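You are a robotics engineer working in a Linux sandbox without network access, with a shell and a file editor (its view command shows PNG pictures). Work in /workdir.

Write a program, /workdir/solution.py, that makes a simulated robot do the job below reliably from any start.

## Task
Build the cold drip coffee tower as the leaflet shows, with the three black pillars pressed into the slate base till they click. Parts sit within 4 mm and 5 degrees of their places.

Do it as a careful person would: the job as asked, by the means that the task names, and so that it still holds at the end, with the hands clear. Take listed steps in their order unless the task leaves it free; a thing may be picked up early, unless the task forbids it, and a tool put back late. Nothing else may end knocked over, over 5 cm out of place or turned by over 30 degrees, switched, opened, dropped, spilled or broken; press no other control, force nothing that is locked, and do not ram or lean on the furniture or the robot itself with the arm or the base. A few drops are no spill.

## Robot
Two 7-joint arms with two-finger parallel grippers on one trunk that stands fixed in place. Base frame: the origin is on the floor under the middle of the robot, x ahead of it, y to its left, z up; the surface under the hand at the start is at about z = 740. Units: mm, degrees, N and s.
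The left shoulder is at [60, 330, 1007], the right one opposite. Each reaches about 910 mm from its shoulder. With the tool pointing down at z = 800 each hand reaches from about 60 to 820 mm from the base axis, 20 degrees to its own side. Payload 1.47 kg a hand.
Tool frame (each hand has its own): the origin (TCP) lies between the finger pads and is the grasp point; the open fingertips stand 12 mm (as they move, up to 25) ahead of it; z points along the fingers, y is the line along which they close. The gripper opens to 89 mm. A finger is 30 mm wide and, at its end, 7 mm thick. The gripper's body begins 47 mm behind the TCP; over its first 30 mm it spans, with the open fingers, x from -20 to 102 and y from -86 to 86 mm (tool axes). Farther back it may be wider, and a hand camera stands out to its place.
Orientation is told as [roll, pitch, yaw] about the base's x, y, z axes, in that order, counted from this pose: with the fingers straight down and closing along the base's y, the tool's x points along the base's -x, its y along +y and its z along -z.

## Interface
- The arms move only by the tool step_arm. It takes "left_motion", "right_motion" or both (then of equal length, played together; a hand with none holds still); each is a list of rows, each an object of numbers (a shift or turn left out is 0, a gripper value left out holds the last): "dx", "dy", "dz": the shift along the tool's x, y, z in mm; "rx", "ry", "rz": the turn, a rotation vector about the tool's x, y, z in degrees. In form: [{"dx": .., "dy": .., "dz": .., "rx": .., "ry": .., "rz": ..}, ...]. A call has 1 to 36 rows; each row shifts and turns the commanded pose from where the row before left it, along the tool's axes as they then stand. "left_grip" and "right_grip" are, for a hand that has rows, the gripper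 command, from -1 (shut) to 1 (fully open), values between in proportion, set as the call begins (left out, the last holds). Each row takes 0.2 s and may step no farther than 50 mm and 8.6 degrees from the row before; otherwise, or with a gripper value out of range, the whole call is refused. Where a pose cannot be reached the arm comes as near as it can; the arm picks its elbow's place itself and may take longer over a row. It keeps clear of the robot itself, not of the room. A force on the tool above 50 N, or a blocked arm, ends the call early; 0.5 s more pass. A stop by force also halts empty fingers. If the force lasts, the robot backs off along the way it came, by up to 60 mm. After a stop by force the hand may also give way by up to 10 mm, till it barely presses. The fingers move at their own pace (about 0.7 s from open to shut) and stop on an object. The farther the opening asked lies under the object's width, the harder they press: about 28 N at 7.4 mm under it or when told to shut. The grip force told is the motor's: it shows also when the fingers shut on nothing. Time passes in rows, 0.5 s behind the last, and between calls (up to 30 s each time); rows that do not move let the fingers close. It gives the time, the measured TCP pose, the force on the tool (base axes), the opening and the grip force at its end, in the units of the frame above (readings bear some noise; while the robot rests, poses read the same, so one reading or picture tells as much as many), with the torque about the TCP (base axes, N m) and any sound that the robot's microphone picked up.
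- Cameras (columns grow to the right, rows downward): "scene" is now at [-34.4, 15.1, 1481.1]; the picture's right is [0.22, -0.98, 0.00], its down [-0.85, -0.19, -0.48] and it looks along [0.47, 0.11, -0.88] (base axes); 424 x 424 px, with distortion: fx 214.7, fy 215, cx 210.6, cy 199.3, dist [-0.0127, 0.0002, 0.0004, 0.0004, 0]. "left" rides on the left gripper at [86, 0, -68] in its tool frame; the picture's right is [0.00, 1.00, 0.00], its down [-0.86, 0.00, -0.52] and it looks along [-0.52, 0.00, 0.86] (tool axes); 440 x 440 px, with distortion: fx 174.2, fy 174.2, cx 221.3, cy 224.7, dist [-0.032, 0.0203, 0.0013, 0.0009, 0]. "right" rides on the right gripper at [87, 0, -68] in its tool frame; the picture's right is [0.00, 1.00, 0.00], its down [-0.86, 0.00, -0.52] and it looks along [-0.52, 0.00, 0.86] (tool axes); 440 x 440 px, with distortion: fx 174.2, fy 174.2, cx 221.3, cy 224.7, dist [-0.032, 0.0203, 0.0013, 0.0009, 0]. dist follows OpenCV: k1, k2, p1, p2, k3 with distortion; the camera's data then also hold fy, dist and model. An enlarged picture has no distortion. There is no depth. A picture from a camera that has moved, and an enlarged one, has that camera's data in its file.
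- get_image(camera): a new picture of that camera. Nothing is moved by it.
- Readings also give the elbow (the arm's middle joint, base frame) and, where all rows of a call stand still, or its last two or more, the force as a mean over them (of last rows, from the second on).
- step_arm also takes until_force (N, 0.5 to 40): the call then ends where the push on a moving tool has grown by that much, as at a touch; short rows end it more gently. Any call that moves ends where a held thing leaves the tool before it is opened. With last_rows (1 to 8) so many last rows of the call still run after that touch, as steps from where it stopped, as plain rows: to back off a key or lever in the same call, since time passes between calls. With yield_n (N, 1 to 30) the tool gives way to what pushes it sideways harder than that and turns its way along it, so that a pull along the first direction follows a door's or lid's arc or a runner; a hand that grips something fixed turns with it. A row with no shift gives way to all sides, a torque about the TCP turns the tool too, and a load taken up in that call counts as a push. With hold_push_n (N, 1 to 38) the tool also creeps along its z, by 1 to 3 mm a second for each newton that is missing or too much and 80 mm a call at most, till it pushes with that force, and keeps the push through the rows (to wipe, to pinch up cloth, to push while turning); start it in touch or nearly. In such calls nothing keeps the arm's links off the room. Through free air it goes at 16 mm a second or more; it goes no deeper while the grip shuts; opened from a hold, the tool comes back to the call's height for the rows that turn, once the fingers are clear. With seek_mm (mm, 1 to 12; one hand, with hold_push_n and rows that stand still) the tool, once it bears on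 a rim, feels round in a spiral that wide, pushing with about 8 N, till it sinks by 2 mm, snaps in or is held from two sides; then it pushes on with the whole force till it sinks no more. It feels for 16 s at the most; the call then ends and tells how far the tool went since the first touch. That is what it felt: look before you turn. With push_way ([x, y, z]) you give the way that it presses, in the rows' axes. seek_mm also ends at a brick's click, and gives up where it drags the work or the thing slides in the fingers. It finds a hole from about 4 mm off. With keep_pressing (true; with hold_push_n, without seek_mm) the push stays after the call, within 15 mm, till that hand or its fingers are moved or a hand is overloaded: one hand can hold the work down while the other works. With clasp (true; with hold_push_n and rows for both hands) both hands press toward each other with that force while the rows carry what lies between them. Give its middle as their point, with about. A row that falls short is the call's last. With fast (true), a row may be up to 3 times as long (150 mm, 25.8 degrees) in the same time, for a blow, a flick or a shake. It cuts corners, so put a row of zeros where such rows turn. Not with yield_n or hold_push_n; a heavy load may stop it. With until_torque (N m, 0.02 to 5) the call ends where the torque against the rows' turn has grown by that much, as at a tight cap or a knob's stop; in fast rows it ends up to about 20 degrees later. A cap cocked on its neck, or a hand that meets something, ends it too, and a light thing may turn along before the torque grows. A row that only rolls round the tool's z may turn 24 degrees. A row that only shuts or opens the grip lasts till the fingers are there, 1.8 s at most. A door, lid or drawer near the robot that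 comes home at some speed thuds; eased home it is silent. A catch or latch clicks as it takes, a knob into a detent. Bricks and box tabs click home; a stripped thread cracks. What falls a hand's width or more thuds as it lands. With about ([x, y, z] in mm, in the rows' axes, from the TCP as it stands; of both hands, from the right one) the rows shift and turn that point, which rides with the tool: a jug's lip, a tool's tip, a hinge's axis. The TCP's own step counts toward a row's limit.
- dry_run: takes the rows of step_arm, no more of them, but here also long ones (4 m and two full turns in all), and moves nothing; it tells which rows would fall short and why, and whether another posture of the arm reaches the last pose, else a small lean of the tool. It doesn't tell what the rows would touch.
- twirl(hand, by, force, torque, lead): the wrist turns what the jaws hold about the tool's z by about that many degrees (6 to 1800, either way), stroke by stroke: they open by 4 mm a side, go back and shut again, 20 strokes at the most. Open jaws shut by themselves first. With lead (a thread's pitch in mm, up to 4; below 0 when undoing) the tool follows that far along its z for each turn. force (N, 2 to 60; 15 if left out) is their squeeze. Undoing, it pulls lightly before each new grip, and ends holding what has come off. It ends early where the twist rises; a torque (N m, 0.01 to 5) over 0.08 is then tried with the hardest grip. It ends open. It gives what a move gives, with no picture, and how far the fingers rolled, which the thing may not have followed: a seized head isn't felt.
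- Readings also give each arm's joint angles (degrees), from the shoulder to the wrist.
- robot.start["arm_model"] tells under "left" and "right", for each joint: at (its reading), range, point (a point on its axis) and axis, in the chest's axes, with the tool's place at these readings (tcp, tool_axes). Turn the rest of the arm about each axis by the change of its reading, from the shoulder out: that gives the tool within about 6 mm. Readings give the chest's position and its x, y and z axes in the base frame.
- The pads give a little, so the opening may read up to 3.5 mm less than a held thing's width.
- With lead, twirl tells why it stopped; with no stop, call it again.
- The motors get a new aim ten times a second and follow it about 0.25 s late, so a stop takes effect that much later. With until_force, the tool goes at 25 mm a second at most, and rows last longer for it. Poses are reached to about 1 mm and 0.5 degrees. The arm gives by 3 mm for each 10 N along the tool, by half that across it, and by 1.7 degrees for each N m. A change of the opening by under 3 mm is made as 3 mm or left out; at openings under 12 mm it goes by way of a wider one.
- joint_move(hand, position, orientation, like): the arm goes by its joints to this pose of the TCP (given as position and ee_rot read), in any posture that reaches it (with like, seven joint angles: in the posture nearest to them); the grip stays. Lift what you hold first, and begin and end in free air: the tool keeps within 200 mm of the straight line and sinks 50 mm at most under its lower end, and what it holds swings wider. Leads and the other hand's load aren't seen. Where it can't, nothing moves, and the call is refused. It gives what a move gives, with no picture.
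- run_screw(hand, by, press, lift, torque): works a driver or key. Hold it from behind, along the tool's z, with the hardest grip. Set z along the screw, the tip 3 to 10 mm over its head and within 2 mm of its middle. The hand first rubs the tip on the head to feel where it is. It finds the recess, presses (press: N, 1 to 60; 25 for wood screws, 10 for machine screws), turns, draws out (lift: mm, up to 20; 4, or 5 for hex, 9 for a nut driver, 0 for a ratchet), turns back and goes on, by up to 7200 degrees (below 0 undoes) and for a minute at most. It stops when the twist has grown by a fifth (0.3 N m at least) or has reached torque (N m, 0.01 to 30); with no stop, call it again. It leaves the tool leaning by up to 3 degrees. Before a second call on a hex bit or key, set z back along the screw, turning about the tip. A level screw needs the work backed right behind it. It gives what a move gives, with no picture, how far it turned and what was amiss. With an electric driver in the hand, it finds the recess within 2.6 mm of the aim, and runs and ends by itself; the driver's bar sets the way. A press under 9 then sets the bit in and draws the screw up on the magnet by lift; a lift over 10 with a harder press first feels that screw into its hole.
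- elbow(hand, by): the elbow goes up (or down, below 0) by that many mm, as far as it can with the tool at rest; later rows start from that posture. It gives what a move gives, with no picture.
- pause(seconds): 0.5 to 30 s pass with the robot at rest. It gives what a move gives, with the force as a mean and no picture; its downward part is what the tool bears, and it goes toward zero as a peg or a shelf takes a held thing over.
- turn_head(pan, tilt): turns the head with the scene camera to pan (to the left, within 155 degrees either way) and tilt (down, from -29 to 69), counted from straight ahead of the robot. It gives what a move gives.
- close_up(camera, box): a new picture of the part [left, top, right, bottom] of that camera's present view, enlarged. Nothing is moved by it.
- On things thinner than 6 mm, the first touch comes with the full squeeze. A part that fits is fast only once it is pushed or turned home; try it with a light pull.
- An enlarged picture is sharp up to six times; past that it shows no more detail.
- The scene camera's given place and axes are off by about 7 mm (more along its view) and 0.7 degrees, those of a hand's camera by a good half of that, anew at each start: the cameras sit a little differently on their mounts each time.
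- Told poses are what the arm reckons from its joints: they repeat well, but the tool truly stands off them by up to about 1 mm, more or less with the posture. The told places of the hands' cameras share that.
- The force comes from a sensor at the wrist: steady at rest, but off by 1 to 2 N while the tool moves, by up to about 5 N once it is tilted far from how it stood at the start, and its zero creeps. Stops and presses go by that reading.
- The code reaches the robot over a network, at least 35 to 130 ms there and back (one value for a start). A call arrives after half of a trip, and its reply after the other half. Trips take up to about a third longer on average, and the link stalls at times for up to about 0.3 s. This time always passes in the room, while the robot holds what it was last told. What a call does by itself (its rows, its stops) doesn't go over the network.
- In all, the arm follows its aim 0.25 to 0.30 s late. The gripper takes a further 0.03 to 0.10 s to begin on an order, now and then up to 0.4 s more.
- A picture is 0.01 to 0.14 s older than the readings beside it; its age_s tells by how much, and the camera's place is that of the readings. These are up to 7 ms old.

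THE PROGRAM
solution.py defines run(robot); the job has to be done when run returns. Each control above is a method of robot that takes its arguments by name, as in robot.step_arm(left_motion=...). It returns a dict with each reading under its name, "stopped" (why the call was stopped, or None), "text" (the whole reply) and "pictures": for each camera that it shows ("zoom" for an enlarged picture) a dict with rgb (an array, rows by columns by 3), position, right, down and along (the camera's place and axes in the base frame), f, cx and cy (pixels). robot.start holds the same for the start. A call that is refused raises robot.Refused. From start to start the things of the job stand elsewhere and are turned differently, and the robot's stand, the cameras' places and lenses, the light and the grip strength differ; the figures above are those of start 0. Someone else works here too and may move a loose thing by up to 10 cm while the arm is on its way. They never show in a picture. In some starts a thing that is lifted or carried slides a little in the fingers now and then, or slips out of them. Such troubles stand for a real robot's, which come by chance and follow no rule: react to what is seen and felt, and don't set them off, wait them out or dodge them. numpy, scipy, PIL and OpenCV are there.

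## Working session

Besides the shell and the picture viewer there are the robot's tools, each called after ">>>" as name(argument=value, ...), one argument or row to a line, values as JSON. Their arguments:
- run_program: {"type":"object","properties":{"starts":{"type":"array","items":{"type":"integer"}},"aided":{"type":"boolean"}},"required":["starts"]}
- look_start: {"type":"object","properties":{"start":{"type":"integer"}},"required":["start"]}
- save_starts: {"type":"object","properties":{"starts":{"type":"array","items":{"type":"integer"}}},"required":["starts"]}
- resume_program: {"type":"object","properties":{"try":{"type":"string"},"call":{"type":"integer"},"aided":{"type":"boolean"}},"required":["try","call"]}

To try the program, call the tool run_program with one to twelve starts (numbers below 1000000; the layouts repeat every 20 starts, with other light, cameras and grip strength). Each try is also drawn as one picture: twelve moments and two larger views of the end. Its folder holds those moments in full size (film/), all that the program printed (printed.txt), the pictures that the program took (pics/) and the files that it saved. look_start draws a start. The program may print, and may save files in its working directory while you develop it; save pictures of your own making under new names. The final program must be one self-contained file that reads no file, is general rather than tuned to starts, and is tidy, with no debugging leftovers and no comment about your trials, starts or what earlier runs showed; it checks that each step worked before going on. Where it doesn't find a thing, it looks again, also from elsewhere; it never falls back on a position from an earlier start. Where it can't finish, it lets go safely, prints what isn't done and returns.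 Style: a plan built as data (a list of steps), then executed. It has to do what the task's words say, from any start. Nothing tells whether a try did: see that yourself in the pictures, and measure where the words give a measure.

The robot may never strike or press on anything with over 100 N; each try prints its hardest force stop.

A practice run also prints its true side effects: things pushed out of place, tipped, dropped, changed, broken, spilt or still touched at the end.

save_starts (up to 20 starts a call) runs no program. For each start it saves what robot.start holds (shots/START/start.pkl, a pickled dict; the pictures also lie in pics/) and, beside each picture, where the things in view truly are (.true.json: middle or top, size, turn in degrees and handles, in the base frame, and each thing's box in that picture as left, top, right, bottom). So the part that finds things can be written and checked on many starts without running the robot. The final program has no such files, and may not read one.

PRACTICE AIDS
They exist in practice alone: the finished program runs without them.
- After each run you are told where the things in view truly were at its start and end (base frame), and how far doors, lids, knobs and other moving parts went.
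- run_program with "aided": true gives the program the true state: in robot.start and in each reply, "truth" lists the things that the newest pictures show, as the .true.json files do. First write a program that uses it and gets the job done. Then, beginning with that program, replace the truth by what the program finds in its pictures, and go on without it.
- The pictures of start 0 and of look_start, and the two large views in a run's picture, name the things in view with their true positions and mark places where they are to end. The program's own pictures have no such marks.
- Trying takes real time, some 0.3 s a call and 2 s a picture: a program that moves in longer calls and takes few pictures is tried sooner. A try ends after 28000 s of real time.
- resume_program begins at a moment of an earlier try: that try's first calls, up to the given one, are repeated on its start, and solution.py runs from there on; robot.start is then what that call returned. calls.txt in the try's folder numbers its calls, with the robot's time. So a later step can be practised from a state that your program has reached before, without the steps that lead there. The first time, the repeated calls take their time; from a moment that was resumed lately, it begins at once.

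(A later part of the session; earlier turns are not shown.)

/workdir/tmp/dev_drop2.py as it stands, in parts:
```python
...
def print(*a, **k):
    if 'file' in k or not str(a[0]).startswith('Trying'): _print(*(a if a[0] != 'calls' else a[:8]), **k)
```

```bash
cd /workdir && cat tools/data.py tools/callpics.py; cat tmp/dev_log.py | head -80; for s in 1209 1216 1203; do echo ==== $s; ls runs/023_start$s | head -20; tail -n 45 runs/023_start$s/log.txt | cut -c1-220; done
```

```text
"""Offline access to kept shots, with the current sources."""
import sys,glob,pickle,json,os,time,types
os.environ['OMP_NUM_THREADS']='1'; os.environ['OPENBLAS_NUM_THREADS']='1'
for f in sorted(glob.glob('/workdir/src/*.py')): exec(compile(open(f).read(),f,'exec'))
cv2.setNumThreads(1)
np.set_printoptions(suppress=True,precision=2,linewidth=200)
src=open('/workdir/tmp/dev_log.py').read()
exec(src[src.index('KINDS ='):src.index('class Spy')]); exec(src[src.index('def truth_pose'):src.index('SHOTS = []')])
log=lambda *a:None
RUNS=['011_start0']+[f'012_start{n}' for n in (21,42,66,87,109,133,156,179)]
class Run:
    def __init__(s,name):
        s.name=name; d=pickle.load(open(f'/workdir/runs/{name}/data.pkl','rb')); s.shots,s.calls,s.start=d['shots'],d['calls'],d['start']
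        s.arms={k:Arm(s,k) for k in ('left','right')}; s.cams={k:a.camera for k,a in s.arms.items()}
        if os.path.exists(f'/workdir/tmp/cal_{name}.pkl'):
            for k,e in pickle.load(open(f'/workdir/tmp/cal_{name}.pkl','rb')).items(): s.cams[k].error=e
    def view(s,i):
        h=s.shots[i]
        if 'error' in h and not os.path.exists(f'/workdir/tmp/cal_{s.name}.pkl'): s.cams[h['side']].error=[g for g in s.shots if g['side']==h['side']][-1]['error']
        h=s.shots[i]; s.arms[h['side']].opening=h['opening']; pic=dict(h['pic'])
        if 'dist' in pic:
            K=np.array([[pic['f'],0,pic['cx']],[0,pic['f'],pic['cy']],[0,0,1]]); pic['rgb']=cv2.undistort(pic['rgb'],K,np.array(pic['dist']))
        return View(s.cams[h['side']],pic)
    def world(s,i): return [Thing(KINDS[n],P) if n in KINDS else None for n,P in s.shots[i]['world']]
    def truth(s,i,kind,near):
        c=[(distance(truth_pose(t),near),truth_pose(t),t) for t in s.shots[i]['truth'] if t['name']==kind.name]
        return min(c,key=lambda x:x[0]) if c else (999,near,None)
    def tagged(s,tag,side=None): return [i for i,h in enumerate(s.shots) if h['tag']==tag and side in (None,h['side'])]
def draw(view,items,others=(),label='',S=2):
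    im=cv2.resize(view.rgb.astype(np.uint8),None,fx=S,fy=S,interpolation=cv2.INTER_CUBIC)
    im=(255*(im/255.)**0.7).astype(np.uint8)
    for kind,pose in items:
        pt,px,nm,sh=(e[0] for e in view.contours(kind,pose[None])); sh=sh&view.in_sight(pt,others)
        m=view.edge_match(px,nm,1.5)
        for p,v in zip(px[sh],m[sh]): cv2.circle(im,(int((p.real+.5)*S*4-2),int((p.imag+.5)*S*4-2)),3*S,(0,255,0) if v>.4 else (255,0,0),-1,cv2.LINE_AA,2)
    cv2.putText(im,label,(3,13*S),0,0.42*S,(255,255,0),S); return im
def sheet(ims,cols,S=None,out='/workdir/tmp/m.png'):
    ims=[cv2.resize(i,(S,S),interpolation=cv2.INTER_AREA) if S else i for i in ims]
    while len(ims)%cols: ims.append(ims[0]*0)
    cv2.imwrite(out,np.vstack([np.hstack(ims[i:i+cols]) for i in range(0,len(ims),cols)])[...,::-1])
"""callpics.py RUN COLS SIZE first last : montage of the close-ups between two call numbers"""
import sys,glob,cv2,numpy as np
run,cols,S,a,b=sys.argv[1],*map(int,sys.argv[2:6])
calls=[l.split() for l in open(f'/workdir/runs/{run}/calls.txt')]; zs=[int(c[0]) for c in calls if c[-1]=='close_up']
fs=sorted(glob.glob(f'/workdir/runs/{run}/pics/*zoom.png')); assert len(fs)==len(zs),(len(fs),len(zs))
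ims=[]
for n,f in zip(zs,fs):
    if a<=n<=b:
        im=cv2.resize(cv2.imread(f),(S,S),interpolation=cv2.INTER_AREA); cv2.putText(im,f'#{n}',(2,14),0,0.5,(0,255,0),1); ims.append(im)
while len(ims)%cols: ims.append(ims[0]*0)
cv2.imwrite('/workdir/tmp/m.png',np.vstack([np.hstack(ims[i:i+cols]) for i in range(0,len(ims),cols)]))
# ---- dev: logging wrapper
import pickle, time, traceback
LOGF = open('log.txt', 'w')
def log(*a):
    print(*a, file=LOGF, flush=True)
KINDS = {k.name: k for k in (BASE, DECK, BLACK_PILLAR, BRASS_PILLAR, BEAKER, CUP, SCREEN, TANK, LID, PEG_BOARD, RACK_BOARD)}
class Spy:
    def __init__(s, robot):
        s.r = robot; s.start = robot.start; s.Refused = robot.Refused; s.n = 0; s.truth = robot.start.get('truth') or []; s.clock = 0; s.calls=[]
    def __getattr__(s, name):
        def call(**kw):
            try: r = getattr(s.r, name)(**kw)
            except s.Refused as e: log('REFUSED', name, e); raise
            s.n += 1; s.clock = r.get('clock', s.clock)
            if r.get('truth'): s.truth = r['truth']
            s.calls.append((s.n, name, {k: v for k, v in r.items() if k not in ('pictures', 'text')}))
            h = 'left' if 'left_motion' in kw or kw.get('hand') == 'left' or kw.get('camera') == 'left' else 'right'
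            extra = [l for l in r['text'].split('\n') if not l.startswith(('left_', 'right_', 'clock', 'chest', 'head', 'left j', 'right j'))]
            if name in ('get_image', 'close_up'): log(f'  #{s.n} {s.clock} {name} {h}')
            elif name == 'dry_run': log(f'  #{s.n}', extra)
            else:
                o = {k: (round(v,2) if isinstance(v,float) else v) for k, v in kw.items() if not k.endswith('motion') and k not in ('like', 'position', 'orientation', 'hand', 'push_way')}
                x = ' '.join(extra).replace('the force on the tool changed by as much as was asked', 'touch').split('; the commanded')[0]
                log(f'  #{s.n} {s.clock} {h[0]} n{len(kw.get(h + "_motion", []))}', o or '', r[h + '_position'], r[h + '_ee_rot'], 'F', r[h + '_ft_force'], 'M', r[h + '_wrist_torque'], 'op', r[h + '_opening'], 'J', np.round(r[h + '_joint angles']).astype(int).tolist(), x[:200])
                if 'heard' in r['text'] and 'snap' not in r['text']: log('HEARD', s.n, [l for l in extra if 'heard' in l])
            return r
        return call
def truth_pose(t):
    k = KINDS[t['name']]; c = np.array(t['centre'], float)
    yaw = t['yaw'] + (90 if 'board' in t['name'] else 0)
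    P = shift(*c) @ turn(y=-t['tilt'] if t['tilt'] > 8 else 0) @ turn(z=yaw)
    return P @ shift(0, -{'slate base': 7.5, 'walnut deck': 15.5}.get(t['name'], 0), -t['size'][2] / 2)
SHOTS = []
def versus(kind, pose):
    c = apply(pose, (0, {'slate base': 7.5, 'walnut deck': 15.5}.get(kind.name, 0), kind.height / 2))
    T = [t for t in SPY.truth if t['name'] == kind.name]
    if not T: return ''
    t = min(T, key=lambda t: length(c - t['centre']))
    return f"err {(c - t['centre']).round(1)} ttilt {t['tilt']}"
_view = View.__init__
def _v(self, camera, picture):
    _view(self, camera, picture); arm = camera.arm; S = BUILDER.scene
    things = [t for t in (S.base, *S.boards, *S.parts) if t]
    SHOTS.append(dict(tag=STACK[-1] if STACK else '', stack=list(STACK), side=arm.side, pic=picture, opening=arm.opening, truth=SPY.truth, n=SPY.n, error=camera.error,
                      world=[(t.kind.name, t.pose) for t in things], load=things.index(arm.load) if arm.load else None, hold=arm.hold))
View.__init__ = _v
_srun = Search.run
def _s(self, *g):
    t0 = time.process_time(); m = _srun(self, *g); mid = (0, 0, self.kind.height / 2)
    moved = (apply(m.pose, mid) - (apply(g[0], mid) if len(g) == 1 else 0)).round(1)
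    if 'measure_load' in STACK: return m
    log(f'    see[{len(SHOTS) - 1}] {self.kind.name} share {m.share:.2f} n{m.seen} col {m.colour:.2f} {"moved" if len(g) == 1 else "at"} {moved} tilt {tilt(m.pose):.1f}', versus(self.kind, m.pose), f'{time.process_time() - t0:.0f}s')
    return m
Search.run = _s
_ml = Scene.measure_load
def _ml2(self, arm):
    before = arm.load.middle; _ml(self, arm)
    log(f'    load[{len(SHOTS) - 1}] {arm.load.kind.name} moved {(arm.load.middle - before).round(1)} tilt {tilt(arm.load.pose):.1f}', versus(arm.load.kind, arm.load.pose))
Scene.measure_load = _ml2
_ch = Builder.choose
def _ch2(self, step):
    thing, arm, grasp = r = _ch(self, step); log(f'    chose {arm.side} lean {180 - tilt(grasp):.0f} at {thing.middle.round()} tilt {tilt(thing.pose):.0f}'); return r
Builder.choose = _ch2
_mis = Builder.misplacement
def _m(self, step, thing):
    v = _mis(self, step, thing); log(f'    misplaced {v:.1f}'); return v
Builder.misplacement = _m
_init = Builder.__init__
def _i(self, robot):
    global BUILDER
    BUILDER = self; _init(self, robot)
Builder.__init__ = _i
_run = run
def run(robot):
    global SPY
    SPY = Spy(robot)
    t0 = time.process_time()
    try: _run(SPY)
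    except Exception: log(traceback.format_exc()); print(traceback.format_exc()[-600:])
    finally:
==== 1209
calls.txt
data.pkl
film
film.png
log.txt
pics
printed.txt
solution.py
    see[122] brass pillar share 0.27 n579 col 0.08 at [ 272.5 -202.6  745.5] tilt 95.9 err [-155.5 -174.6  -27.5] ttilt 89 3s
    see[122] brass pillar share 0.28 n264 col 0.08 at [ 272.5 -202.7  745.4] tilt 96.0 err [-155.5 -174.7  -27.6] ttilt 89 0s
  #414 1327.0 r n10  [251.8, -64.8, 1036.9] [0.1, -0.2, -125.7] F [0.6, -0.2, -0.1] M [0.02, 0.09, 0.01] op 41.6 J [21, -34, 26, 132, 14, 79, -14] 
  #415 1327.0 close_up right
    see[123] brass pillar share 0.33 n169 col 0.08 at [298.4   8.4 797.3] tilt 5.2 err [-129.6   36.4   24.3] ttilt 89 1s
    see[123] brass pillar share 0.33 n170 col 0.08 at [298.5   8.7 789.4] tilt 5.6 err [-129.5   36.7   16.4] ttilt 89 1s
    see[123] brass pillar share 0.33 n171 col 0.07 at [ 285.4 -172.8  789.7] tilt 32.1 err [-142.6 -144.8   16.7] ttilt 89 2s
    see[123] brass pillar share 0.48 n98 col 0.07 at [ 213.  -207.4  775. ] tilt 135.2 err [-215.  -179.4    2. ] ttilt 89 2s
    see[123] brass pillar share 0.26 n133 col 0.13 at [409.4 -83.7 772. ] tilt 13.5 err [-18.6 -55.7  -1. ] ttilt 89 1s
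    see[123] brass pillar share 0.60 n322 col 0.02 at [ 182.2 -153.3  766.9] tilt 59.2 err [-245.8 -125.3   -6.1] ttilt 89 3s
    see[123] brass pillar share 0.56 n98 col 0.00 at [ 179.2 -166.8  758.6] tilt 120.6 err [-248.8 -138.8  -14.4] ttilt 89 0s
    see[123] brass pillar share 0.68 n279 col 0.02 at [ 176.2 -195.7  750.2] tilt 97.7 err [-251.8 -167.7  -22.8] ttilt 89 3s
    see[123] brass pillar share 0.47 n125 col 0.02 at [ 175.6 -207.7  748.7] tilt 97.7 err [-252.4 -179.7  -24.3] ttilt 89 0s
  #416 1342.1 r n9  [292.7, -187.9, 950.5] [-0.3, 0.3, -65.2] F [0.4, 0.0, 0.1] M [-0.01, 0.07, 0.02] op 41.6 J [31, -40, 0, 154, 1, 66, -84] 
  #417 1342.1 close_up right
  #418 1345.2 r n11  [265.1, -188.3, 921.5] [-0.2, -0.2, -145.2] F [0.5, -0.1, 0.0] M [0.01, 0.08, 0.01] op 41.6 J [14, -47, 19, 160, 16, 66, -14] 
  #419 1345.2 close_up right
    see[125] brass pillar share 0.20 n331 col 0.10 at [ 288.9 -182.4  797.4] tilt 13.2 err [-139.1 -154.4   24.4] ttilt 89 1s
    see[125] brass pillar share 0.24 n325 col 0.10 at [ 290.  -183.6  789.1] tilt 13.5 err [-138.  -155.6   16.1] ttilt 89 1s
    see[125] brass pillar share 0.15 n324 col 0.08 at [ 255.7 -202.6  786.8] tilt 25.3 err [-172.3 -174.6   13.8] ttilt 89 2s
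    see[125] brass pillar share 0.21 n232 col 0.09 at [ 248.2 -185.3  776.4] tilt 122.1 err [-179.8 -157.3    3.4] ttilt 89 2s
    see[125] brass pillar share 0.00 n0 col 0.00 at [421.1 -83.6 923.3] tilt 0.3 err [ 18.1 -78.6   4.3] ttilt 0 1s
    see[125] brass pillar share 0.21 n649 col 0.09 at [ 248.9 -185.7  774.9] tilt 53.8 err [-179.1 -157.7    1.9] ttilt 89 3s
    see[125] brass pillar share 0.20 n222 col 0.09 at [ 239.3 -186.8  767.8] tilt 126.3 err [-188.7 -158.8   -5.2] ttilt 89 0s
    see[125] brass pillar share 0.24 n591 col 0.09 at [ 259.7 -172.   747.5] tilt 97.7 err [-168.3 -144.   -25.5] ttilt 89 3s
    see[125] brass pillar share 0.25 n254 col 0.08 at [ 271.6 -172.3  745.7] tilt 97.7 err [-156.4 -144.3  -27.3] ttilt 89 0s
  #420 1363.6 r n14  [302.2, -14.3, 949.2] [4.7, 1.0, -45.2] F [0.5, -0.1, -0.1] M [-0.01, 0.09, 0.02] op 41.6 J [36, -17, 15, 138, 6, 54, -87] 
  #421 1363.6 close_up right
  #422 1366.8 r n12  [271.5, -30.9, 915.1] [-0.2, 10.2, -125.2] F [0.7, 0.1, 0.0] M [-0.02, 0.11, 0.03] op 41.6 J [26, -27, 29, 151, 19, 44, -15] 
  #423 1366.8 close_up right
    see[127] brass pillar share 0.20 n330 col 0.07 at [299.9 -14.9 797.4] tilt 9.0 err [-128.1   13.1   24.4] ttilt 89 1s
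    see[127] brass pillar share 0.20 n320 col 0.07 at [299.7 -16.  789.5] tilt 9.0 err [-128.3   12.    16.5] ttilt 89 1s
    see[127] brass pillar share 0.18 n325 col 0.07 at [299.8   9.4 785.9] tilt 31.8 err [-128.2   37.4   12.9] ttilt 89 2s
    see[127] brass pillar share 0.24 n214 col 0.07 at [299.8  20.1 774.5] tilt 139.9 err [-128.2   48.1    1.5] ttilt 89 2s
    see[127] brass pillar share 0.08 n1 col 0.00 at [415.2 -65.5 771.3] tilt 0.7 err [-12.8 -37.5  -1.7] ttilt 89 1s
    see[127] brass pillar share 0.26 n643 col 0.06 at [300.4  26.6 773.2] tilt 46.5 err [-127.6   54.6    0.2] ttilt 89 3s
    see[127] brass pillar share 0.26 n205 col 0.07 at [299.6  17.6 764.9] tilt 133.5 err [-128.4   45.6   -8.1] ttilt 89 0s
    see[127] brass pillar share 0.36 n614 col 0.09 at [298.1  37.7 749.9] tilt 86.2 err [-129.9   65.7  -23.1] ttilt 89 3s
    see[127] brass pillar share 0.27 n291 col 0.09 at [298.1  37.6 749.9] tilt 86.2 err [-129.9   65.6  -23.1] ttilt 89 0s
FAILURE in look_for the brass pillar is nowhere to be seen
WITHDRAW 
BACK_OFF 
  #424 1382.4 r n0 {'seconds': 1} [271.6, -30.9, 915.1] [-0.2, 10.2, -125.1] F [0.7, 0.1, 0.0] M [-0.02, 0.11, 0.03] op 41.6 J [26, -26, 29, 151, 19, 44, -15] 
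  #425 1384.0 r n0 {'seconds': 1} [271.6, -30.9, 915.1] [-0.2, 10.2, -125.1] F [0.7, 0.1, 0.0] M [-0.02, 0.12, 0.03] op 41.6 J [26, -26, 29, 151, 19, 44, -15] 
  #426 1387.6 r n14  [387.2, -338.3, 1079.1] [-0.2, 4.7, 178.7] F [0.6, 0.1, 0.0] M [-0.02, 0.1, 0.02] op 41.6 J [-5, -34, 2, 130, 2, 79, -2] 
==== 1216
calls.txt
data.pkl
film
film.png
log.txt
pics
printed.txt
solution.py
    see[136] water tank share 0.14 n711 col 0.43 at [ 473.2 -194.4  782.5] tilt 67.7 err [-18.8  24.6   4.5] ttilt 90 0s
    see[136] water tank share 0.16 n693 col 0.31 at [ 472.7 -205.2  776.7] tilt 94.1 err [-19.3  13.8  -1.3] ttilt 90 2s
    see[136] water tank share 0.16 n677 col 0.31 at [ 472.8 -205.2  776.6] tilt 94.1 err [-19.2  13.8  -1.4] ttilt 90 1s
  #483 1547.6 r n10  [246.4, -171.1, 1064.8] [0.0, 0.0, -112.2] F [-0.1, 0.2, -0.6] M [-0.04, -0.03, 0.0] op 79.6 J [43, -46, -2, 139, -1, 88, -26] 
  #484 1547.6 close_up right
  #485 1550.5 r n11  [252.7, -197.2, 1035.6] [-0.1, -0.1, 167.7] F [-0.1, 0.4, -0.4] M [-0.08, -0.01, 0.01] op 79.6 J [18, -51, 10, 145, 8, 86, 37] 
  #486 1550.5 close_up right
    see[138] water tank share 0.13 n710 col 0.06 at [ 323.1 -127.4  800.1] tilt 0.3 err [-168.9   91.6   22.1] ttilt 90 2s
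    see[138] water tank share 0.13 n709 col 0.05 at [ 323.3 -125.1  787.7] tilt 7.9 err [-168.7   93.9    9.7] ttilt 90 2s
    see[138] water tank share 0.12 n711 col 0.07 at [ 148.7 -250.2  782.1] tilt 34.8 err [-343.3  -31.2    4.1] ttilt 90 4s
    see[138] water tank share 0.19 n714 col 0.04 at [ 143.4 -263.3  792.9] tilt 123.2 err [-348.6  -44.3   14.9] ttilt 90 4s
    see[138] water tank share 0.09 n256 col 0.03 at [ 429.  -187.7  763.5] tilt 12.3 err [-63.   31.3 -14.5] ttilt 90 1s
    see[138] water tank share 0.22 n727 col 0.06 at [ 166.4 -299.7  775.4] tilt 63.7 err [-325.6  -80.7   -2.6] ttilt 90 4s
    see[138] water tank share 0.22 n711 col 0.06 at [ 166.4 -299.8  775.4] tilt 63.6 err [-325.6  -80.8   -2.6] ttilt 90 0s
    see[138] water tank share 0.18 n682 col 0.06 at [ 232.4 -210.4  766.9] tilt 93.7 err [-259.6    8.6  -11.1] ttilt 90 4s
    see[138] water tank share 0.18 n663 col 0.06 at [ 231.9 -210.6  766.3] tilt 94.2 err [-260.1    8.4  -11.7] ttilt 90 0s
  #487 1575.7 r n8  [249.7, -184.0, 1035.9] [-0.1, 0.0, -142.4] F [-0.1, 0.4, -0.5] M [-0.07, -0.02, 0.01] op 79.6 J [34, -49, 3, 144, 2, 84, -3] 
  #488 1575.7 close_up right
    see[139] water tank share 0.22 n355 col 0.05 at [323.2 -99.7 800.5] tilt 5.2 err [-168.8  119.3   22.5] ttilt 90 1s
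    see[139] water tank share 0.21 n355 col 0.04 at [ 322.2 -107.4  789. ] tilt 10.0 err [-169.8  111.6   11. ] ttilt 90 1s
    see[139] water tank share 0.21 n354 col 0.06 at [ 232.9 -162.4  785. ] tilt 21.1 err [-259.1   56.6    7. ] ttilt 90 2s
    see[139] water tank share 0.23 n357 col 0.04 at [ 148.2 -257.2  796. ] tilt 126.2 err [-343.8  -38.2   18. ] ttilt 90 2s
    see[139] water tank share 0.12 n271 col 0.19 at [ 428.8 -207.3  795.1] tilt 12.5 err [-63.2  11.7  17.1] ttilt 90 1s
    see[139] water tank share 0.36 n365 col 0.12 at [ 161.7 -203.7  775.1] tilt 67.3 err [-330.3   15.3   -2.9] ttilt 90 2s
    see[139] water tank share 0.37 n357 col 0.12 at [ 161.8 -203.9  775.3] tilt 67.3 err [-330.2   15.1   -2.7] ttilt 90 0s
    see[139] water tank share 0.25 n342 col 0.09 at [ 256.7 -167.8  768.8] tilt 99.1 err [-235.3   51.2   -9.2] ttilt 90 2s
    see[139] water tank share 0.25 n334 col 0.08 at [ 256.5 -167.8  768.7] tilt 99.1 err [-235.5   51.2   -9.3] ttilt 90 0s
  #489 1591.1 r n12  [263.9, -181.8, 930.2] [-0.1, 0.1, -60.6] F [-0.3, 0.2, -0.3] M [-0.05, -0.05, 0.01] op 79.6 J [55, -46, -17, 159, -13, 66, -71] 
  #490 1591.1 close_up right
    see[140] water tank share 0.09 n355 col 0.05 at [ 284.5 -173.   798. ] tilt 17.6 err [-207.5   46.    20. ] ttilt 90 1s
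    see[140] water tank share 0.16 n302 col 0.05 at [ 286.4 -203.5  786.5] tilt 0.7 err [-205.6   15.5    8.5] ttilt 90 1s
    see[140] water tank share 0.13 n356 col 0.06 at [ 291.2 -161.9  781.9] tilt 34.9 err [-200.8   57.1    3.9] ttilt 90 1s
    see[140] water tank share 0.21 n356 col 0.04 at [ 220.4 -204.1  795. ] tilt 119.5 err [-271.6   14.9   17. ] ttilt 90 1s
    see[140] water tank share 0.20 n23 col 0.13 at [ 423.7 -205.6  765.4] tilt 0.4 err [-68.3  13.4 -12.6] ttilt 90 1s
    see[140] water tank share 0.24 n364 col 0.05 at [ 226.3 -204.6  775.3] tilt 68.9 err [-265.7   14.4   -2.7] ttilt 90 1s
    see[140] water tank share 0.25 n356 col 0.05 at [ 226.2 -204.7  775.3] tilt 69.1 err [-265.8   14.3   -2.7] ttilt 90 0s
    see[140] water tank share 0.24 n358 col 0.05 at [ 226.8 -163.9  770.1] tilt 78.6 err [-265.2   55.1   -7.9] ttilt 90 1s
    see[140] water tank share 0.24 n350 col 0.05 at [ 227.  -164.   770.1] tilt 78.6 err [-265.    55.    -7.9] ttilt 90 0s
FAILURE in look_for the water tank is nowhere to be seen
WITHDRAW 
BACK_OFF 
  #491 1599.9 r n0 {'seconds': 1} [263.9, -181.9, 930.4] [0.0, 0.1, -60.7] F [-0.2, 0.4, -0.3] M [-0.07, -0.03, 0.01] op 79.6 J [55, -46, -17, 159, -13, 66, -71] 
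  #492 1601.4 r n0 {'seconds': 1} [263.9, -181.9, 930.4] [0.0, 0.1, -60.7] F [-0.2, 0.3, -0.3] M [-0.06, -0.03, 0.01] op 79.6 J [55, -46, -17, 159, -13, 66, -71] 
  #493 1605.5 r n17  [431.6, -336.1, 1079.3] [-0.2, 4.9, 179.1] F [-0.1, 0.5, -0.3] M [-0.08, -0.02, 0.01] op 79.6 J [18, -26, -15, 124, -7, 77, 6] 
  #494 1606.6 r n0  [431.2, -335.9, 1079.6] [0.2, 4.9, 179.1] F [0.2, 0.6, -0.4] M [-0.09, 0.02, 0.0] op 79.6 J [-1, -25, 0, 124, 0, 76, 0] 
==== 1203
calls.txt
data.pkl
film
film.png
log.txt
pics
printed.txt
solution.py
    see[173] slate base share 0.16 n551 col 0.14 at [ 656.5 -290.1  804.7] tilt 0.0 err [  56.5 -347.6   49.7] ttilt 0 12s
  #584 1781.1 r n10  [615.4, -300.8, 911.0] [5.1, 8.4, -145.8] F [-0.5, 0.4, 0.8] M [-0.05, -0.05, 0.0] op 31.8 J [6, 13, -4, 113, 1, 44, -32] 
  #585 1781.1 close_up right
  #586 1784.2 r n12  [616.2, -274.2, 882.3] [-7.5, 6.4, 133.4] F [-0.6, 0.4, 0.5] M [-0.06, -0.06, 0.01] op 31.8 J [17, 16, -12, 114, 4, 40, 49] 
  #587 1784.2 close_up right
    see[175] slate base share 0.18 n310 col 0.06 at [ 641.3 -246.   806.1] tilt 0.0 err [  41.4 -303.5   51.1] ttilt 0 5s
  #588 1794.0 r n19  [579.8, -152.7, 1065.0] [5.1, 1.0, -83.8] F [-0.5, 0.4, 0.4] M [-0.06, -0.05, 0.02] op 31.8 J [12, 10, 7, 90, -2, 75, -76] 
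  #589 1794.0 close_up right
  #590 1797.2 r n12  [557.4, -185.7, 1031.4] [0.1, 15.0, -163.9] F [-0.9, 0.4, 0.6] M [-0.05, -0.09, -0.01] op 31.8 J [12, -4, 4, 115, 0, 54, 0] 
  #591 1797.2 close_up right
    see[177] slate base share 0.10 n501 col 0.07 at [ 605.7 -300.8  804.1] tilt 0.0 err [   6.1 -358.3   49.1] ttilt 0 13s
  #592 1813.0 r n10  [589.6, -317.4, 914.2] [4.8, 0.8, -96.8] F [-0.3, 0.3, 0.4] M [-0.04, -0.02, 0.03] op 31.8 J [2, 11, -1, 114, 0, 50, -82] 
  #593 1813.0 close_up right
  #594 1816.2 r n12  [558.8, -303.4, 879.9] [-0.2, 10.1, -177.0] F [-0.7, 0.3, 0.6] M [-0.05, -0.06, 0.01] op 31.8 J [9, 6, -6, 128, 1, 36, -1] 
  #595 1816.2 close_up right
    see[179] slate base share 0.08 n332 col 0.08 at [ 619.4 -297.8  805.2] tilt 0.0 err [  19.5 -355.3   50.2] ttilt 0 5s
  #596 1825.3 r n14  [688.6, 12.9, 1047.0] [13.2, 21.4, -119.7] F [-1.0, 0.8, 1.1] M [-0.13, -0.06, -0.05] op 31.8 J [25, 30, 6, 72, -4, 53, -27] 
  #597 1825.3 close_up right
  #598 1828.5 r n12  [702.3, -9.6, 1016.4] [-19.8, 15.7, 154.6] F [-1.1, 0.7, 1.0] M [-0.12, -0.08, -0.06] op 31.8 J [32, 31, -7, 76, 6, 48, 46] 
  #599 1828.5 close_up right
    see[181] slate base share 0.25 n671 col 0.07 at [913.4  95.  807.1] tilt 0.1 err [305.9  44.8  52.1] ttilt 0 14s
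  #600 1846.5 r n15  [461.8, -331.5, 1080.3] [-0.1, 4.9, 179.8] F [-0.4, 0.5, 0.6] M [-0.06, -0.03, 0.01] op 31.8 J [20, -20, -17, 119, -6, 76, 5] 
  #601 1847.7 r n0  [462.3, -330.9, 1079.9] [0.0, 4.9, 179.8] F [-0.4, 0.2, 0.5] M [0.0, -0.04, 0.01] op 31.8 J [0, -19, 0, 119, 0, 75, 0] 
  #602 1852.7 l n21  [824.1, 130.7, 889.9] [-16.0, 25.6, 131.1] F [0.8, -0.2, -0.8] M [0.01, 0.05, -0.03] op 42.3 J [10, 51, 8, 66, -9, 33, -26] 
  #603 1852.7 close_up left
  #604 1855.8 l n12  [828.3, 98.1, 886.5] [24.0, 18.7, -141.5] F [0.6, -0.3, -0.6] M [0.03, 0.02, -0.01] op 42.3 J [20, 55, -6, 60, 7, 36, 48] 
  #605 1855.8 close_up left
    see[183] slate base share 0.20 n323 col 0.08 at [915.9 100.7 803.6] tilt 0.0 err [308.4  50.5  48.6] ttilt 0 5s
  #606 1865.6 l n22  [442.9, 453.1, 1081.3] [-0.2, 4.8, -162.3] F [0.6, -0.4, -0.1] M [0.07, 0.07, -0.02] op 42.3 J [2, -20, -16, 118, -6, 76, 5] 
  #607 1866.8 l n0  [442.3, 452.6, 1080.3] [-0.1, 5.2, -162.4] F [0.6, -0.4, -0.1] M [0.06, 0.08, -0.02] op 42.3 J [-17, -19, 0, 119, 0, 75, 0] 
  #608 1870.6 r n15  [668.3, 15.4, 1038.8] [24.6, 4.1, -71.6] F [-1.2, 0.7, 0.8] M [-0.11, -0.09, -0.05] op 31.8 J [15, 27, 20, 79, -13, 51, -70] 
  #609 1870.6 close_up right
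  #610 1873.8 r n12  [701.0, 3.7, 1018.3] [-0.1, 25.1, -152.5] F [-1.0, 0.7, 0.9] M [-0.11, -0.06, -0.04] op 31.8 J [23, 32, 6, 74, -4, 49, 2] 
  #611 1873.8 close_up right
    see[185] slate base share 0.21 n629 col 0.08 at [916.7  34.2 802.4] tilt 0.0 err [309.2 -16.   47.4] ttilt 0 14s
  #612 1891.2 r n11  [835.6, -17.1, 890.7] [34.8, 5.5, -75.4] F [-1.2, 0.9, 1.2] M [-0.15, -0.03, -0.09] op 31.8 J [15, 64, 16, 47, -20, 36, -73] 
  #613 1891.2 close_up right
  #614 1892.7 r n12  [832.8, -15.5, 893.1] [27.3, 12.6, -92.1] F [-1.0, 0.7, 1.2] M [-0.12, -0.04, -0.07] op 31.8 J [21, 73, 8, 25, -9, 52, -60] right hand out of reach, approached as far as the arm can: row 3 (row 3: th
FAILURE in look_for the right arm did not get through (out of reach)
WITHDRAW 
BACK_OFF 
  #615 1894.3 r n0 {'seconds': 1} [832.8, -15.3, 893.8] [27.3, 12.6, -92.1] F [-1.1, 0.8, 1.1] M [-0.12, -0.05, -0.06] op 31.8 J [21, 73, 8, 25, -9, 52, -60] 
  #616 1895.8 r n0 {'seconds': 1} [832.8, -15.3, 893.8] [27.3, 12.6, -92.1] F [-1.1, 0.9, 1.1] M [-0.12, -0.05, -0.07] op 31.8 J [21, 73, 8, 25, -9, 52, -60] 
  #617 1900.5 r n19  [460.9, -330.4, 1080.7] [-0.1, 5.0, 180.0] F [-0.3, 0.4, 0.8] M [-0.06, -0.02, 0.01] op 31.8 J [19, -20, -16, 119, -6, 76, 5] 
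  #618 1901.7 r n0  [462.0, -330.6, 1080.0] [0.0, 4.9, -179.9] F [-0.5, 0.2, 0.5] M [-0.01, -0.05, 0.02] op 31.8 J [0, -19, 0, 119, 0, 75, 0] 
```

```bash
cd /workdir && for s in 1209 1216; do echo ==== $s; grep -n -E "^[A-Z]|DROP|chose" runs/023_start$s/log.txt | tail -n 24 | cut -c1-160; done; echo; awk '/LOOK_FOR/{c++} c>0' runs/023_start1216/log.txt | grep -E "see\[|LOOK" | tail -n 330 | grep -n "" | sed -n 1,5p; python3 - <<'E'
import cv2
a=cv2.imread('/workdir/runs/023_start1209/film.png'); print(a.shape)
E
ls runs/023_start1209/film
```

```text
==== 1209
300:    chose left lean 0 at [563. 293. 769.] tilt 7
327:LOWER left  
334:CARRY_OUT grounds cup 
335:    chose right lean 0 at [ 536. -291.  798.] tilt 0
360:LOWER right  
367:CARRY_OUT drip screen 
368:    chose right lean 0 at [ 488. -217.  761.] tilt 0
389:LOWER right  
397:CARRY_OUT first brass pillar 
398:    chose right lean 0 at [ 529. -112.  798.] tilt 0
420:LOWER right  
427:CARRY_OUT second brass pillar 
428:    chose right lean 0 at [ 639. -115.  798.] tilt 0
449:LOWER right  
456:CARRY_OUT third brass pillar 
457:    chose right lean 0 at [ 419. -108.  798.] tilt 0
469:INJECT DROP brass pillar 4 17 fall 132
472:HEARD 312 ['heard: thud']
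474:FAILURE in put the brass pillar has slipped
475:BACK_OFF 
480:LOOK_FOR brass pillar 
830:FAILURE in look_for the brass pillar is nowhere to be seen
831:WITHDRAW 
832:BACK_OFF 
==== 1216
477:CARRY_OUT second brass pillar 
478:    chose right lean 22 at [576. -33. 790.] tilt 0
499:LOWER right  
506:CARRY_OUT third brass pillar 
507:    chose right lean 0 at [ 461. -110.  798.] tilt 0
519:INJECT DROP brass pillar 6 18 fall 129
522:HEARD 329 ['heard: thud']
524:FAILURE in put the brass pillar has slipped
525:BACK_OFF 
530:LOOK_FOR brass pillar 
557:CARRY_OUT third brass pillar 
558:    chose right lean 0 at [501. -42. 790.] tilt 0
581:LOWER right  
588:CARRY_OUT upper deck 
589:    chose left lean 0 at [468. 361. 765.] tilt 0
619:LOWER left  
626:CARRY_OUT water tank 
627:    chose right lean 22 at [ 417. -194.  796.] tilt 0
634:FAILURE in fetch the water tank is not where it was
635:BACK_OFF 
638:LOOK_FOR water tank 
950:FAILURE in look_for the water tank is nowhere to be seen
951:WITHDRAW 
952:BACK_OFF 

1:LOOK_FOR brass pillar 
2:    see[58] brass pillar share 0.63 n343 col 0.46 at [589.8 -30.6 791. ] tilt 0.2 err [-0.2  0.4  2. ] ttilt 0 1s
3:    see[58] brass pillar share 0.63 n343 col 0.46 at [589.8 -30.5 790.4] tilt 0.2 err [-0.2  0.5  1.4] ttilt 0 1s
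4:    see[58] brass pillar share 0.52 n304 col 0.43 at [583.1 -21.1 789.5] tilt 18.4 err [-6.9  9.9  0.5] ttilt 0 3s
5:    see[58] brass pillar share 0.39 n165 col 0.36 at [641.2  62.5 796.2] tilt 131.8 err [51.2 93.5  7.2] ttilt 0 3s
(1000, 1280, 3)
00_0s.png
01_42s.png
02_127s.png
03_161s.png
04_212s.png
05_310s.png
06_389s.png
07_544s.png
08_676s.png
09_854s.png
10_1264s.png
11_1388s.png
```

```bash
cd /workdir && sed -n 626,700p runs/023_start1216/log.txt | cut -c1-130; echo; sed -n 480,525p runs/023_start1209/log.txt | cut -c1-130
```

```text
CARRY_OUT water tank 
    chose right lean 22 at [ 417. -194.  796.] tilt 0
  #389 998.3 l n16  [426.5, 456.7, 1079.2] [0.1, 4.7, -160.9] F [-0.2, -0.1, -0.1] M [0.02, -0.04, 0.0] op 66.0 J [-40, -23, 16, 1
  #390 999.5 l n0  [426.6, 455.2, 1080.2] [0.1, 5.1, -161.0] F [0.0, -0.2, -0.1] M [0.04, 0.0, 0.0] op 66.0 J [-18, -22, 0, 121, 0
  #391 1000.6 r n1 {'right_grip': 0.8} [430.8, -335.7, 1079.6] [0.1, 5.0, 179.3] F [0.4, -0.2, 0.2] M [0.02, 0.04, 0.02] op 79.6 J
  #392 1003.9 r n13  [416.8, -189.6, 888.7] [-0.2, 22.1, 89.9] F [0.8, -1.8, 1.6] M [0.34, 0.08, -0.03] op 79.6 J [-20, -3, 52, 13
  #393 1003.9 close_up right
    see[94] water tank share 0.06 n355 col 0.13 moved [-1.1 -0.4 -0. ] tilt 0.1 err [-75.8  25.   18. ] ttilt 90 0s
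FAILURE in fetch the water tank is not where it was
BACK_OFF 
  #394 1005.8 r n0 {'seconds': 1} [416.7, -189.8, 888.7] [-0.2, 22.1, 89.9] F [0.7, -1.7, 1.6] M [0.32, 0.08, -0.03] op 79.6 J [-2
  #395 1007.4 r n0 {'seconds': 1} [416.7, -189.8, 888.7] [-0.2, 22.1, 89.9] F [0.6, -1.7, 1.7] M [0.32, 0.05, -0.02] op 79.6 J [-2
LOOK_FOR water tank 
  #396 1011.9 r n19  [360.1, -202.1, 1059.7] [7.8, 13.1, -128.3] F [0.5, 0.1, 0.1] M [-0.01, 0.06, 0.02] op 79.6 J [26, -43, -2, 1
  #397 1011.9 close_up right
  #398 1015.0 r n12  [387.2, -218.3, 1032.8] [-7.5, 6.4, 150.6] F [0.3, 0.3, 0.1] M [-0.04, 0.04, 0.0] op 79.6 J [6, -35, 10, 140,
  #399 1015.0 close_up right
    see[96] water tank share 0.19 n711 col 0.46 at [ 489.5 -219.   798.9] tilt 10.0 err [-2.5 -0.  20.9] ttilt 90 2s
    see[96] water tank share 0.19 n711 col 0.46 at [ 489.7 -219.   797.8] tilt 10.0 err [-2.3 -0.  19.8] ttilt 90 2s
    see[96] water tank share 0.19 n684 col 0.57 at [ 489.  -217.2  787.5] tilt 26.0 err [-3.   1.8  9.5] ttilt 90 5s
    see[96] water tank share 0.19 n655 col 0.66 at [ 493.3 -215.9  797.3] tilt 138.8 err [ 1.3  3.1 19.3] ttilt 90 5s
    see[96] water tank share 0.09 n342 col 0.30 at [ 431.8 -206.   757.6] tilt 7.4 err [-60.2  13.  -20.4] ttilt 90 1s
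    see[96] water tank share 0.25 n713 col 0.73 at [ 494.6 -218.1  777.6] tilt 77.0 err [ 2.6  0.9 -0.4] ttilt 90 5s
    see[96] water tank share 0.26 n697 col 0.65 at [ 494.1 -218.2  777.3] tilt 78.0 err [ 2.1  0.8 -0.7] ttilt 90 1s
    see[96] water tank share 0.36 n718 col 0.54 at [ 456.5 -217.1  779.1] tilt 93.0 err [-35.5   1.9   1.1] ttilt 90 4s
    see[96] water tank share 0.36 n702 col 0.53 at [ 456.6 -217.2  779.1] tilt 93.0 err [-35.4   1.8   1.1] ttilt 90 1s
  #400 1043.3 r n11  [417.6, -237.1, 934.6] [5.2, 8.8, -133.5] F [0.5, 0.3, 0.4] M [-0.05, 0.08, 0.01] op 79.6 J [19, -25, -4, 149
  #401 1043.3 close_up right
  #402 1046.5 r n12  [424.1, -206.7, 909.0] [-3.7, 3.2, 145.9] F [0.3, 0.1, 0.4] M [-0.02, 0.03, 0.0] op 79.6 J [7, -16, 12, 144, 
  #403 1046.5 close_up right
    see[98] water tank share 0.15 n710 col 0.41 at [ 488.4 -217.6  798.3] tilt 10.0 err [-3.6  1.4 20.3] ttilt 90 2s
    see[98] water tank share 0.10 n711 col 0.41 at [ 487.1 -217.3  796.2] tilt 6.4 err [-4.9  1.7 18.2] ttilt 90 1s
    see[98] water tank share 0.13 n709 col 0.47 at [ 468.3 -217.5  791.9] tilt 25.8 err [-23.7   1.5  13.9] ttilt 90 2s
    see[98] water tank share 0.13 n702 col 0.67 at [ 492.5 -218.5  802.5] tilt 133.2 err [ 0.5  0.5 24.5] ttilt 90 2s
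    see[98] water tank share 0.00 n0 col 0.34 at [ 429.3 -205.6  684. ] tilt 0.0 err [-62.7  13.4 -94. ] ttilt 90 1s
    see[98] water tank share 0.14 n728 col 0.48 at [ 476.4 -193.6  783.1] tilt 73.0 err [-15.6  25.4   5.1] ttilt 90 2s
    see[98] water tank share 0.14 n712 col 0.48 at [ 476.5 -193.6  783.2] tilt 73.0 err [-15.5  25.4   5.2] ttilt 90 0s
    see[98] water tank share 0.20 n727 col 0.23 at [ 476.1 -198.9  781.1] tilt 93.2 err [-15.9  20.1   3.1] ttilt 90 2s
    see[98] water tank share 0.20 n711 col 0.23 at [ 476.2 -199.   781.4] tilt 93.2 err [-15.8  20.    3.4] ttilt 90 1s
  #404 1064.3 r n11  [454.0, -234.9, 953.7] [5.2, 8.4, -134.5] F [0.4, 0.3, 0.2] M [-0.06, 0.05, 0.0] op 79.6 J [16, -18, -2, 141,
  #405 1064.3 close_up right
  #406 1067.5 r n12  [450.4, -207.1, 924.6] [-7.5, 6.3, 144.5] F [0.4, 0.3, 0.1] M [-0.05, 0.04, 0.0] op 79.6 J [6, -15, 11, 143, 
  #407 1067.5 close_up right
    see[100] water tank share 0.13 n710 col 0.48 at [ 486.1 -218.5  801.8] tilt 4.2 err [-5.9  0.5 23.8] ttilt 90 2s
    see[100] water tank share 0.14 n710 col 0.44 at [ 491.4 -217.4  797.9] tilt 5.7 err [-0.6  1.6 19.9] ttilt 90 1s
    see[100] water tank share 0.13 n710 col 0.52 at [ 457.9 -217.2  790.1] tilt 30.9 err [-34.1   1.8  12.1] ttilt 90 2s
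    see[100] water tank share 0.14 n692 col 0.63 at [ 493.4 -217.5  801. ] tilt 129.3 err [ 1.4  1.5 23. ] ttilt 90 2s
    see[100] water tank share 0.00 n0 col 0.44 at [ 429.3 -205.6  644. ] tilt 0.0 err [ -62.7   13.4 -134. ] ttilt 90 1s
    see[100] water tank share 0.12 n727 col 0.47 at [ 469.  -192.1  786.2] tilt 64.5 err [-23.   26.9   8.2] ttilt 90 2s
    see[100] water tank share 0.10 n711 col 0.55 at [ 468.6 -188.8  784.7] tilt 64.6 err [-23.4  30.2   6.7] ttilt 90 0s
    see[100] water tank share 0.15 n666 col 0.37 at [ 475.6 -196.6  774.4] tilt 97.7 err [-16.4  22.4  -3.6] ttilt 90 2s
    see[100] water tank share 0.15 n652 col 0.36 at [ 475.6 -196.7  774.4] tilt 97.9 err [-16.4  22.3  -3.6] ttilt 90 1s
  #408 1085.6 r n19  [387.8, -178.9, 1063.5] [5.1, 0.8, -78.9] F [0.2, 0.4, 0.1] M [-0.06, 0.01, 0.01] op 79.6 J [30, -27, -4, 128
  #409 1085.6 close_up right
  #410 1088.7 r n12  [366.1, -213.7, 1030.3] [0.1, 14.9, -158.9] F [0.7, 0.8, 0.2] M [-0.11, 0.09, -0.01] op 79.6 J [11, -43, 8, 1
  #411 1088.7 close_up right
    see[102] water tank share 0.16 n711 col 0.49 at [ 469.2 -214.2  799. ] tilt 9.9 err [-22.8   4.8  21. ] ttilt 90 2s
    see[102] water tank share 0.16 n708 col 0.51 at [ 469.1 -214.7  796. ] tilt 10.0 err [-22.9   4.3  18. ] ttilt 90 1s
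    see[102] water tank share 0.19 n710 col 0.55 at [ 486.8 -216.1  791.6] tilt 29.5 err [-5.2  2.9 13.6] ttilt 90 4s
    see[102] water tank share 0.18 n672 col 0.58 at [ 468.  -210.1  800.1] tilt 134.7 err [-24.    8.9  22.1] ttilt 90 5s
    see[102] water tank share 0.07 n569 col 0.29 at [ 428.7 -205.9  778.6] tilt 1.8 err [-63.3  13.1   0.6] ttilt 90 1s
    see[102] water tank share 0.21 n716 col 0.71 at [ 496.2 -218.9  778.3] tilt 74.4 err [4.2 0.1 0.3] ttilt 90 5s
    see[102] water tank share 0.21 n698 col 0.69 at [ 495.8 -218.8  777.4] tilt 75.5 err [ 3.8  0.2 -0.6] ttilt 90 0s
    see[102] water tank share 0.36 n716 col 0.57 at [ 491.1 -218.2  777.6] tilt 90.6 err [-0.9  0.8 -0.4] ttilt 90 5s
    see[102] water tank share 0.36 n704 col 0.52 at [ 490.9 -218.3  777.6] tilt 91.3 err [-1.1  0.7 -0.4] ttilt 90 1s
  #412 1116.3 r n11  [477.6, -238.0, 937.8] [4.9, 0.9, -85.2] F [0.3, 0.3, 0.2] M [-0.05, 0.03, 0.0] op 79.6 J [22, -10, -9, 134, 
  #413 1116.3 close_up right
  #414 1119.4 r n12  [443.5, -231.1, 903.5] [0.2, 9.9, -165.5] F [0.4, 0.3, 0.3] M [-0.05, 0.04, 0.01] op 79.6 J [13, -16, 1, 147,
  #415 1119.4 close_up right
    see[104] water tank share 0.15 n711 col 0.37 at [ 490.3 -217.6  796.4] tilt 11.3 err [-1.7  1.4 18.4] ttilt 90 2s
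    see[104] water tank share 0.19 n688 col 0.38 at [ 490.3 -217.6  793.2] tilt 14.2 err [-1.7  1.4 15.2] ttilt 90 1s
    see[104] water tank share 0.16 n684 col 0.41 at [ 491.2 -218.1  789.3] tilt 17.7 err [-0.8  0.9 11.3] ttilt 90 2s
    see[104] water tank share 0.15 n664 col 0.66 at [ 462.9 -213.8  800.3] tilt 140.0 err [-29.1   5.2  22.3] ttilt 90 3s
    see[104] water tank share 0.00 n0 col 0.29 at [ 423.3 -205.6  652. ] tilt 0.0 err [ -68.7   13.4 -126. ] ttilt 90 2s
    see[104] water tank share 0.16 n727 col 0.34 at [ 474.1 -194.3  783.9] tilt 67.3 err [-17.9  24.7   5.9] ttilt 90 3s

LOOK_FOR brass pillar 
  #318 725.9 r n4  [369.5, -98.9, 1060.6] [7.4, 12.9, -114.1] F [0.2, 0.5, -0.2] M [-0.06, 0.02, 0.01] op 41.6 J [25, -31, 10, 134
  #319 725.9 close_up right
  #320 729.2 r n12  [398.9, -108.8, 1034.4] [-7.7, 6.2, 164.2] F [0.3, 0.1, 0.2] M [-0.02, 0.06, 0.02] op 41.6 J [8, -24, 21, 130,
  #321 729.2 close_up right
    see[77] brass pillar share 0.26 n281 col 0.41 at [464.1   3.4 799.7] tilt 9.9 err [36.1 31.4 26.7] ttilt 89 1s
    see[77] brass pillar share 0.28 n289 col 0.39 at [458.6   1.2 811.2] tilt 5.8 err [30.6 29.2 38.2] ttilt 89 1s
    see[77] brass pillar share 0.31 n316 col 0.33 at [461.5   3.2 812.2] tilt 37.4 err [33.5 31.2 39.2] ttilt 89 4s
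    see[77] brass pillar share 0.37 n210 col 0.34 at [466.5   6.1 803.2] tilt 139.7 err [38.5 34.1 30.2] ttilt 89 4s
    see[77] brass pillar share 0.27 n329 col 0.35 at [432.9 -65.6 797.2] tilt 11.2 err [  4.9 -37.6  24.2] ttilt 89 1s
    see[77] brass pillar share 0.37 n574 col 0.31 at [470.9  -4.2 789.5] tilt 48.1 err [42.9 23.8 16.5] ttilt 89 7s
    see[77] brass pillar share 0.42 n163 col 0.32 at [475.8   2.8 781.3] tilt 132.1 err [47.8 30.8  8.3] ttilt 89 0s
    see[77] brass pillar share 0.46 n528 col 0.33 at [475.5   9.9 765.7] tilt 91.1 err [47.5 37.9 -7.3] ttilt 89 6s
    see[77] brass pillar share 0.37 n240 col 0.34 at [475.4  10.  765.6] tilt 91.2 err [47.4 38.  -7.4] ttilt 89 0s
  #322 757.8 r n12  [429.7, -35.5, 1014.3] [7.4, 13.1, -109.6] F [0.3, 0.2, 0.2] M [-0.04, 0.05, 0.02] op 41.6 J [21, -12, 16, 126
  #323 757.8 close_up right
  #324 761.1 r n12  [424.8, -4.5, 1015.9] [-7.8, 5.9, 169.0] F [0.3, 0.1, 0.1] M [-0.02, 0.06, 0.03] op 41.6 J [16, -6, 25, 117, 3
  #325 761.1 close_up right
    see[79] brass pillar share 0.18 n286 col 0.40 at [438.  -30.  796.4] tilt 14.4 err [10.  -2.  23.4] ttilt 89 1s
    see[79] brass pillar share 0.17 n322 col 0.46 at [437.7 -30.6 814.9] tilt 14.3 err [ 9.7 -2.6 41.9] ttilt 89 1s
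    see[79] brass pillar share 0.19 n325 col 0.47 at [435.9 -30.5 811.9] tilt 28.4 err [ 7.9 -2.5 38.9] ttilt 89 2s
    see[79] brass pillar share 0.24 n215 col 0.26 at [462.6  -7.  796.5] tilt 136.6 err [34.6 21.  23.5] ttilt 89 2s
    see[79] brass pillar share 0.22 n300 col 0.36 at [428.5 -65.8 778.5] tilt 9.6 err [  0.5 -37.8   5.5] ttilt 89 1s
    see[79] brass pillar share 0.28 n643 col 0.19 at [477.9   5.7 799.4] tilt 64.5 err [49.9 33.7 26.4] ttilt 89 3s
    see[79] brass pillar share 0.21 n328 col 0.27 at [469.4  -1.4 804.6] tilt 64.5 err [41.4 26.6 31.6] ttilt 89 0s
    see[79] brass pillar share 0.37 n444 col 0.28 at [433.  -29.9 773.9] tilt 96.4 err [ 5.  -1.9  0.9] ttilt 89 3s
    see[79] brass pillar share 0.23 n275 col 0.36 at [436.  -41.6 775.4] tilt 83.7 err [  8.  -13.6   2.4] ttilt 89 0s
  #326 780.5 r n17  [389.8, -69.6, 1064.1] [4.7, 1.2, -65.1] F [0.3, 0.2, 0.0] M [-0.03, 0.05, 0.02] op 41.6 J [24, -16, 13, 118, 
  #327 780.5 close_up right
  #328 783.8 r n12  [378.0, -108.4, 1031.6] [-0.2, 15.0, -145.1] F [0.3, 0.2, 0.1] M [-0.04, 0.05, 0.02] op 41.6 J [12, -32, 20, 1
  #329 783.8 close_up right
    see[81] brass pillar share 0.15 n275 col 0.46 at [439.8 -70.5 798.3] tilt 1.9 err [ 11.8 -42.5  25.3] ttilt 89 1s
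    see[81] brass pillar share 0.13 n256 col 0.45 at [440.2 -69.9 788.4] tilt 2.4 err [ 12.2 -41.9  15.4] ttilt 89 1s
    see[81] brass pillar share 0.24 n322 col 0.45 at [438.  -57.1 789.7] tilt 18.0 err [ 10.  -29.1  16.7] ttilt 89 3s
    see[81] brass pillar share 0.30 n171 col 0.40 at [433.2 -49.8 772.7] tilt 139.9 err [  5.2 -21.8  -0.3] ttilt 89 3s
    see[81] brass pillar share 0.22 n336 col 0.37 at [435.4 -65.7 796.7] tilt 7.9 err [  7.4 -37.7  23.7] ttilt 89 1s
    see[81] brass pillar share 0.38 n482 col 0.37 at [436.3 -39.2 771.9] tilt 55.8 err [  8.3 -11.2  -1.1] ttilt 89 6s
    see[81] brass pillar share 0.33 n167 col 0.26 at [438.  -46.3 767.4] tilt 124.0 err [ 10.  -18.3  -5.6] ttilt 89 0s
    see[81] brass pillar share 0.35 n394 col 0.32 at [438.2 -46.  746.2] tilt 84.5 err [ 10.2 -18.  -26.8] ttilt 89 6s
    see[81] brass pillar share 0.28 n205 col 0.33 at [438.4 -46.3 746.2] tilt 84.2 err [ 10.4 -18.3 -26.8] ttilt 89 0s
  #330 810.4 r n12  [434.5, -79.4, 1016.5] [4.7, 1.0, -64.3] F [0.3, 0.1, -0.1] M [-0.02, 0.06, 0.02] op 41.6 J [22, -9, 11, 120, 
  #331 810.4 close_up right
  #332 813.6 r n12  [391.1, -91.7, 1011.3] [-0.1, 14.8, -144.5] F [0.4, 0.1, -0.1] M [-0.02, 0.07, 0.03] op 41.6 J [14, -26, 20, 1
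  #333 813.6 close_up right
    see[83] brass pillar share 0.22 n334 col 0.48 at [438.1 -62.3 797.4] tilt 8.0 err [ 10.1 -34.3  24.4] ttilt 89 1s
    see[83] brass pillar share 0.22 n336 col 0.47 at [437.8 -62.1 789.5] tilt 9.2 err [  9.8 -34.1  16.5] ttilt 89 1s
```

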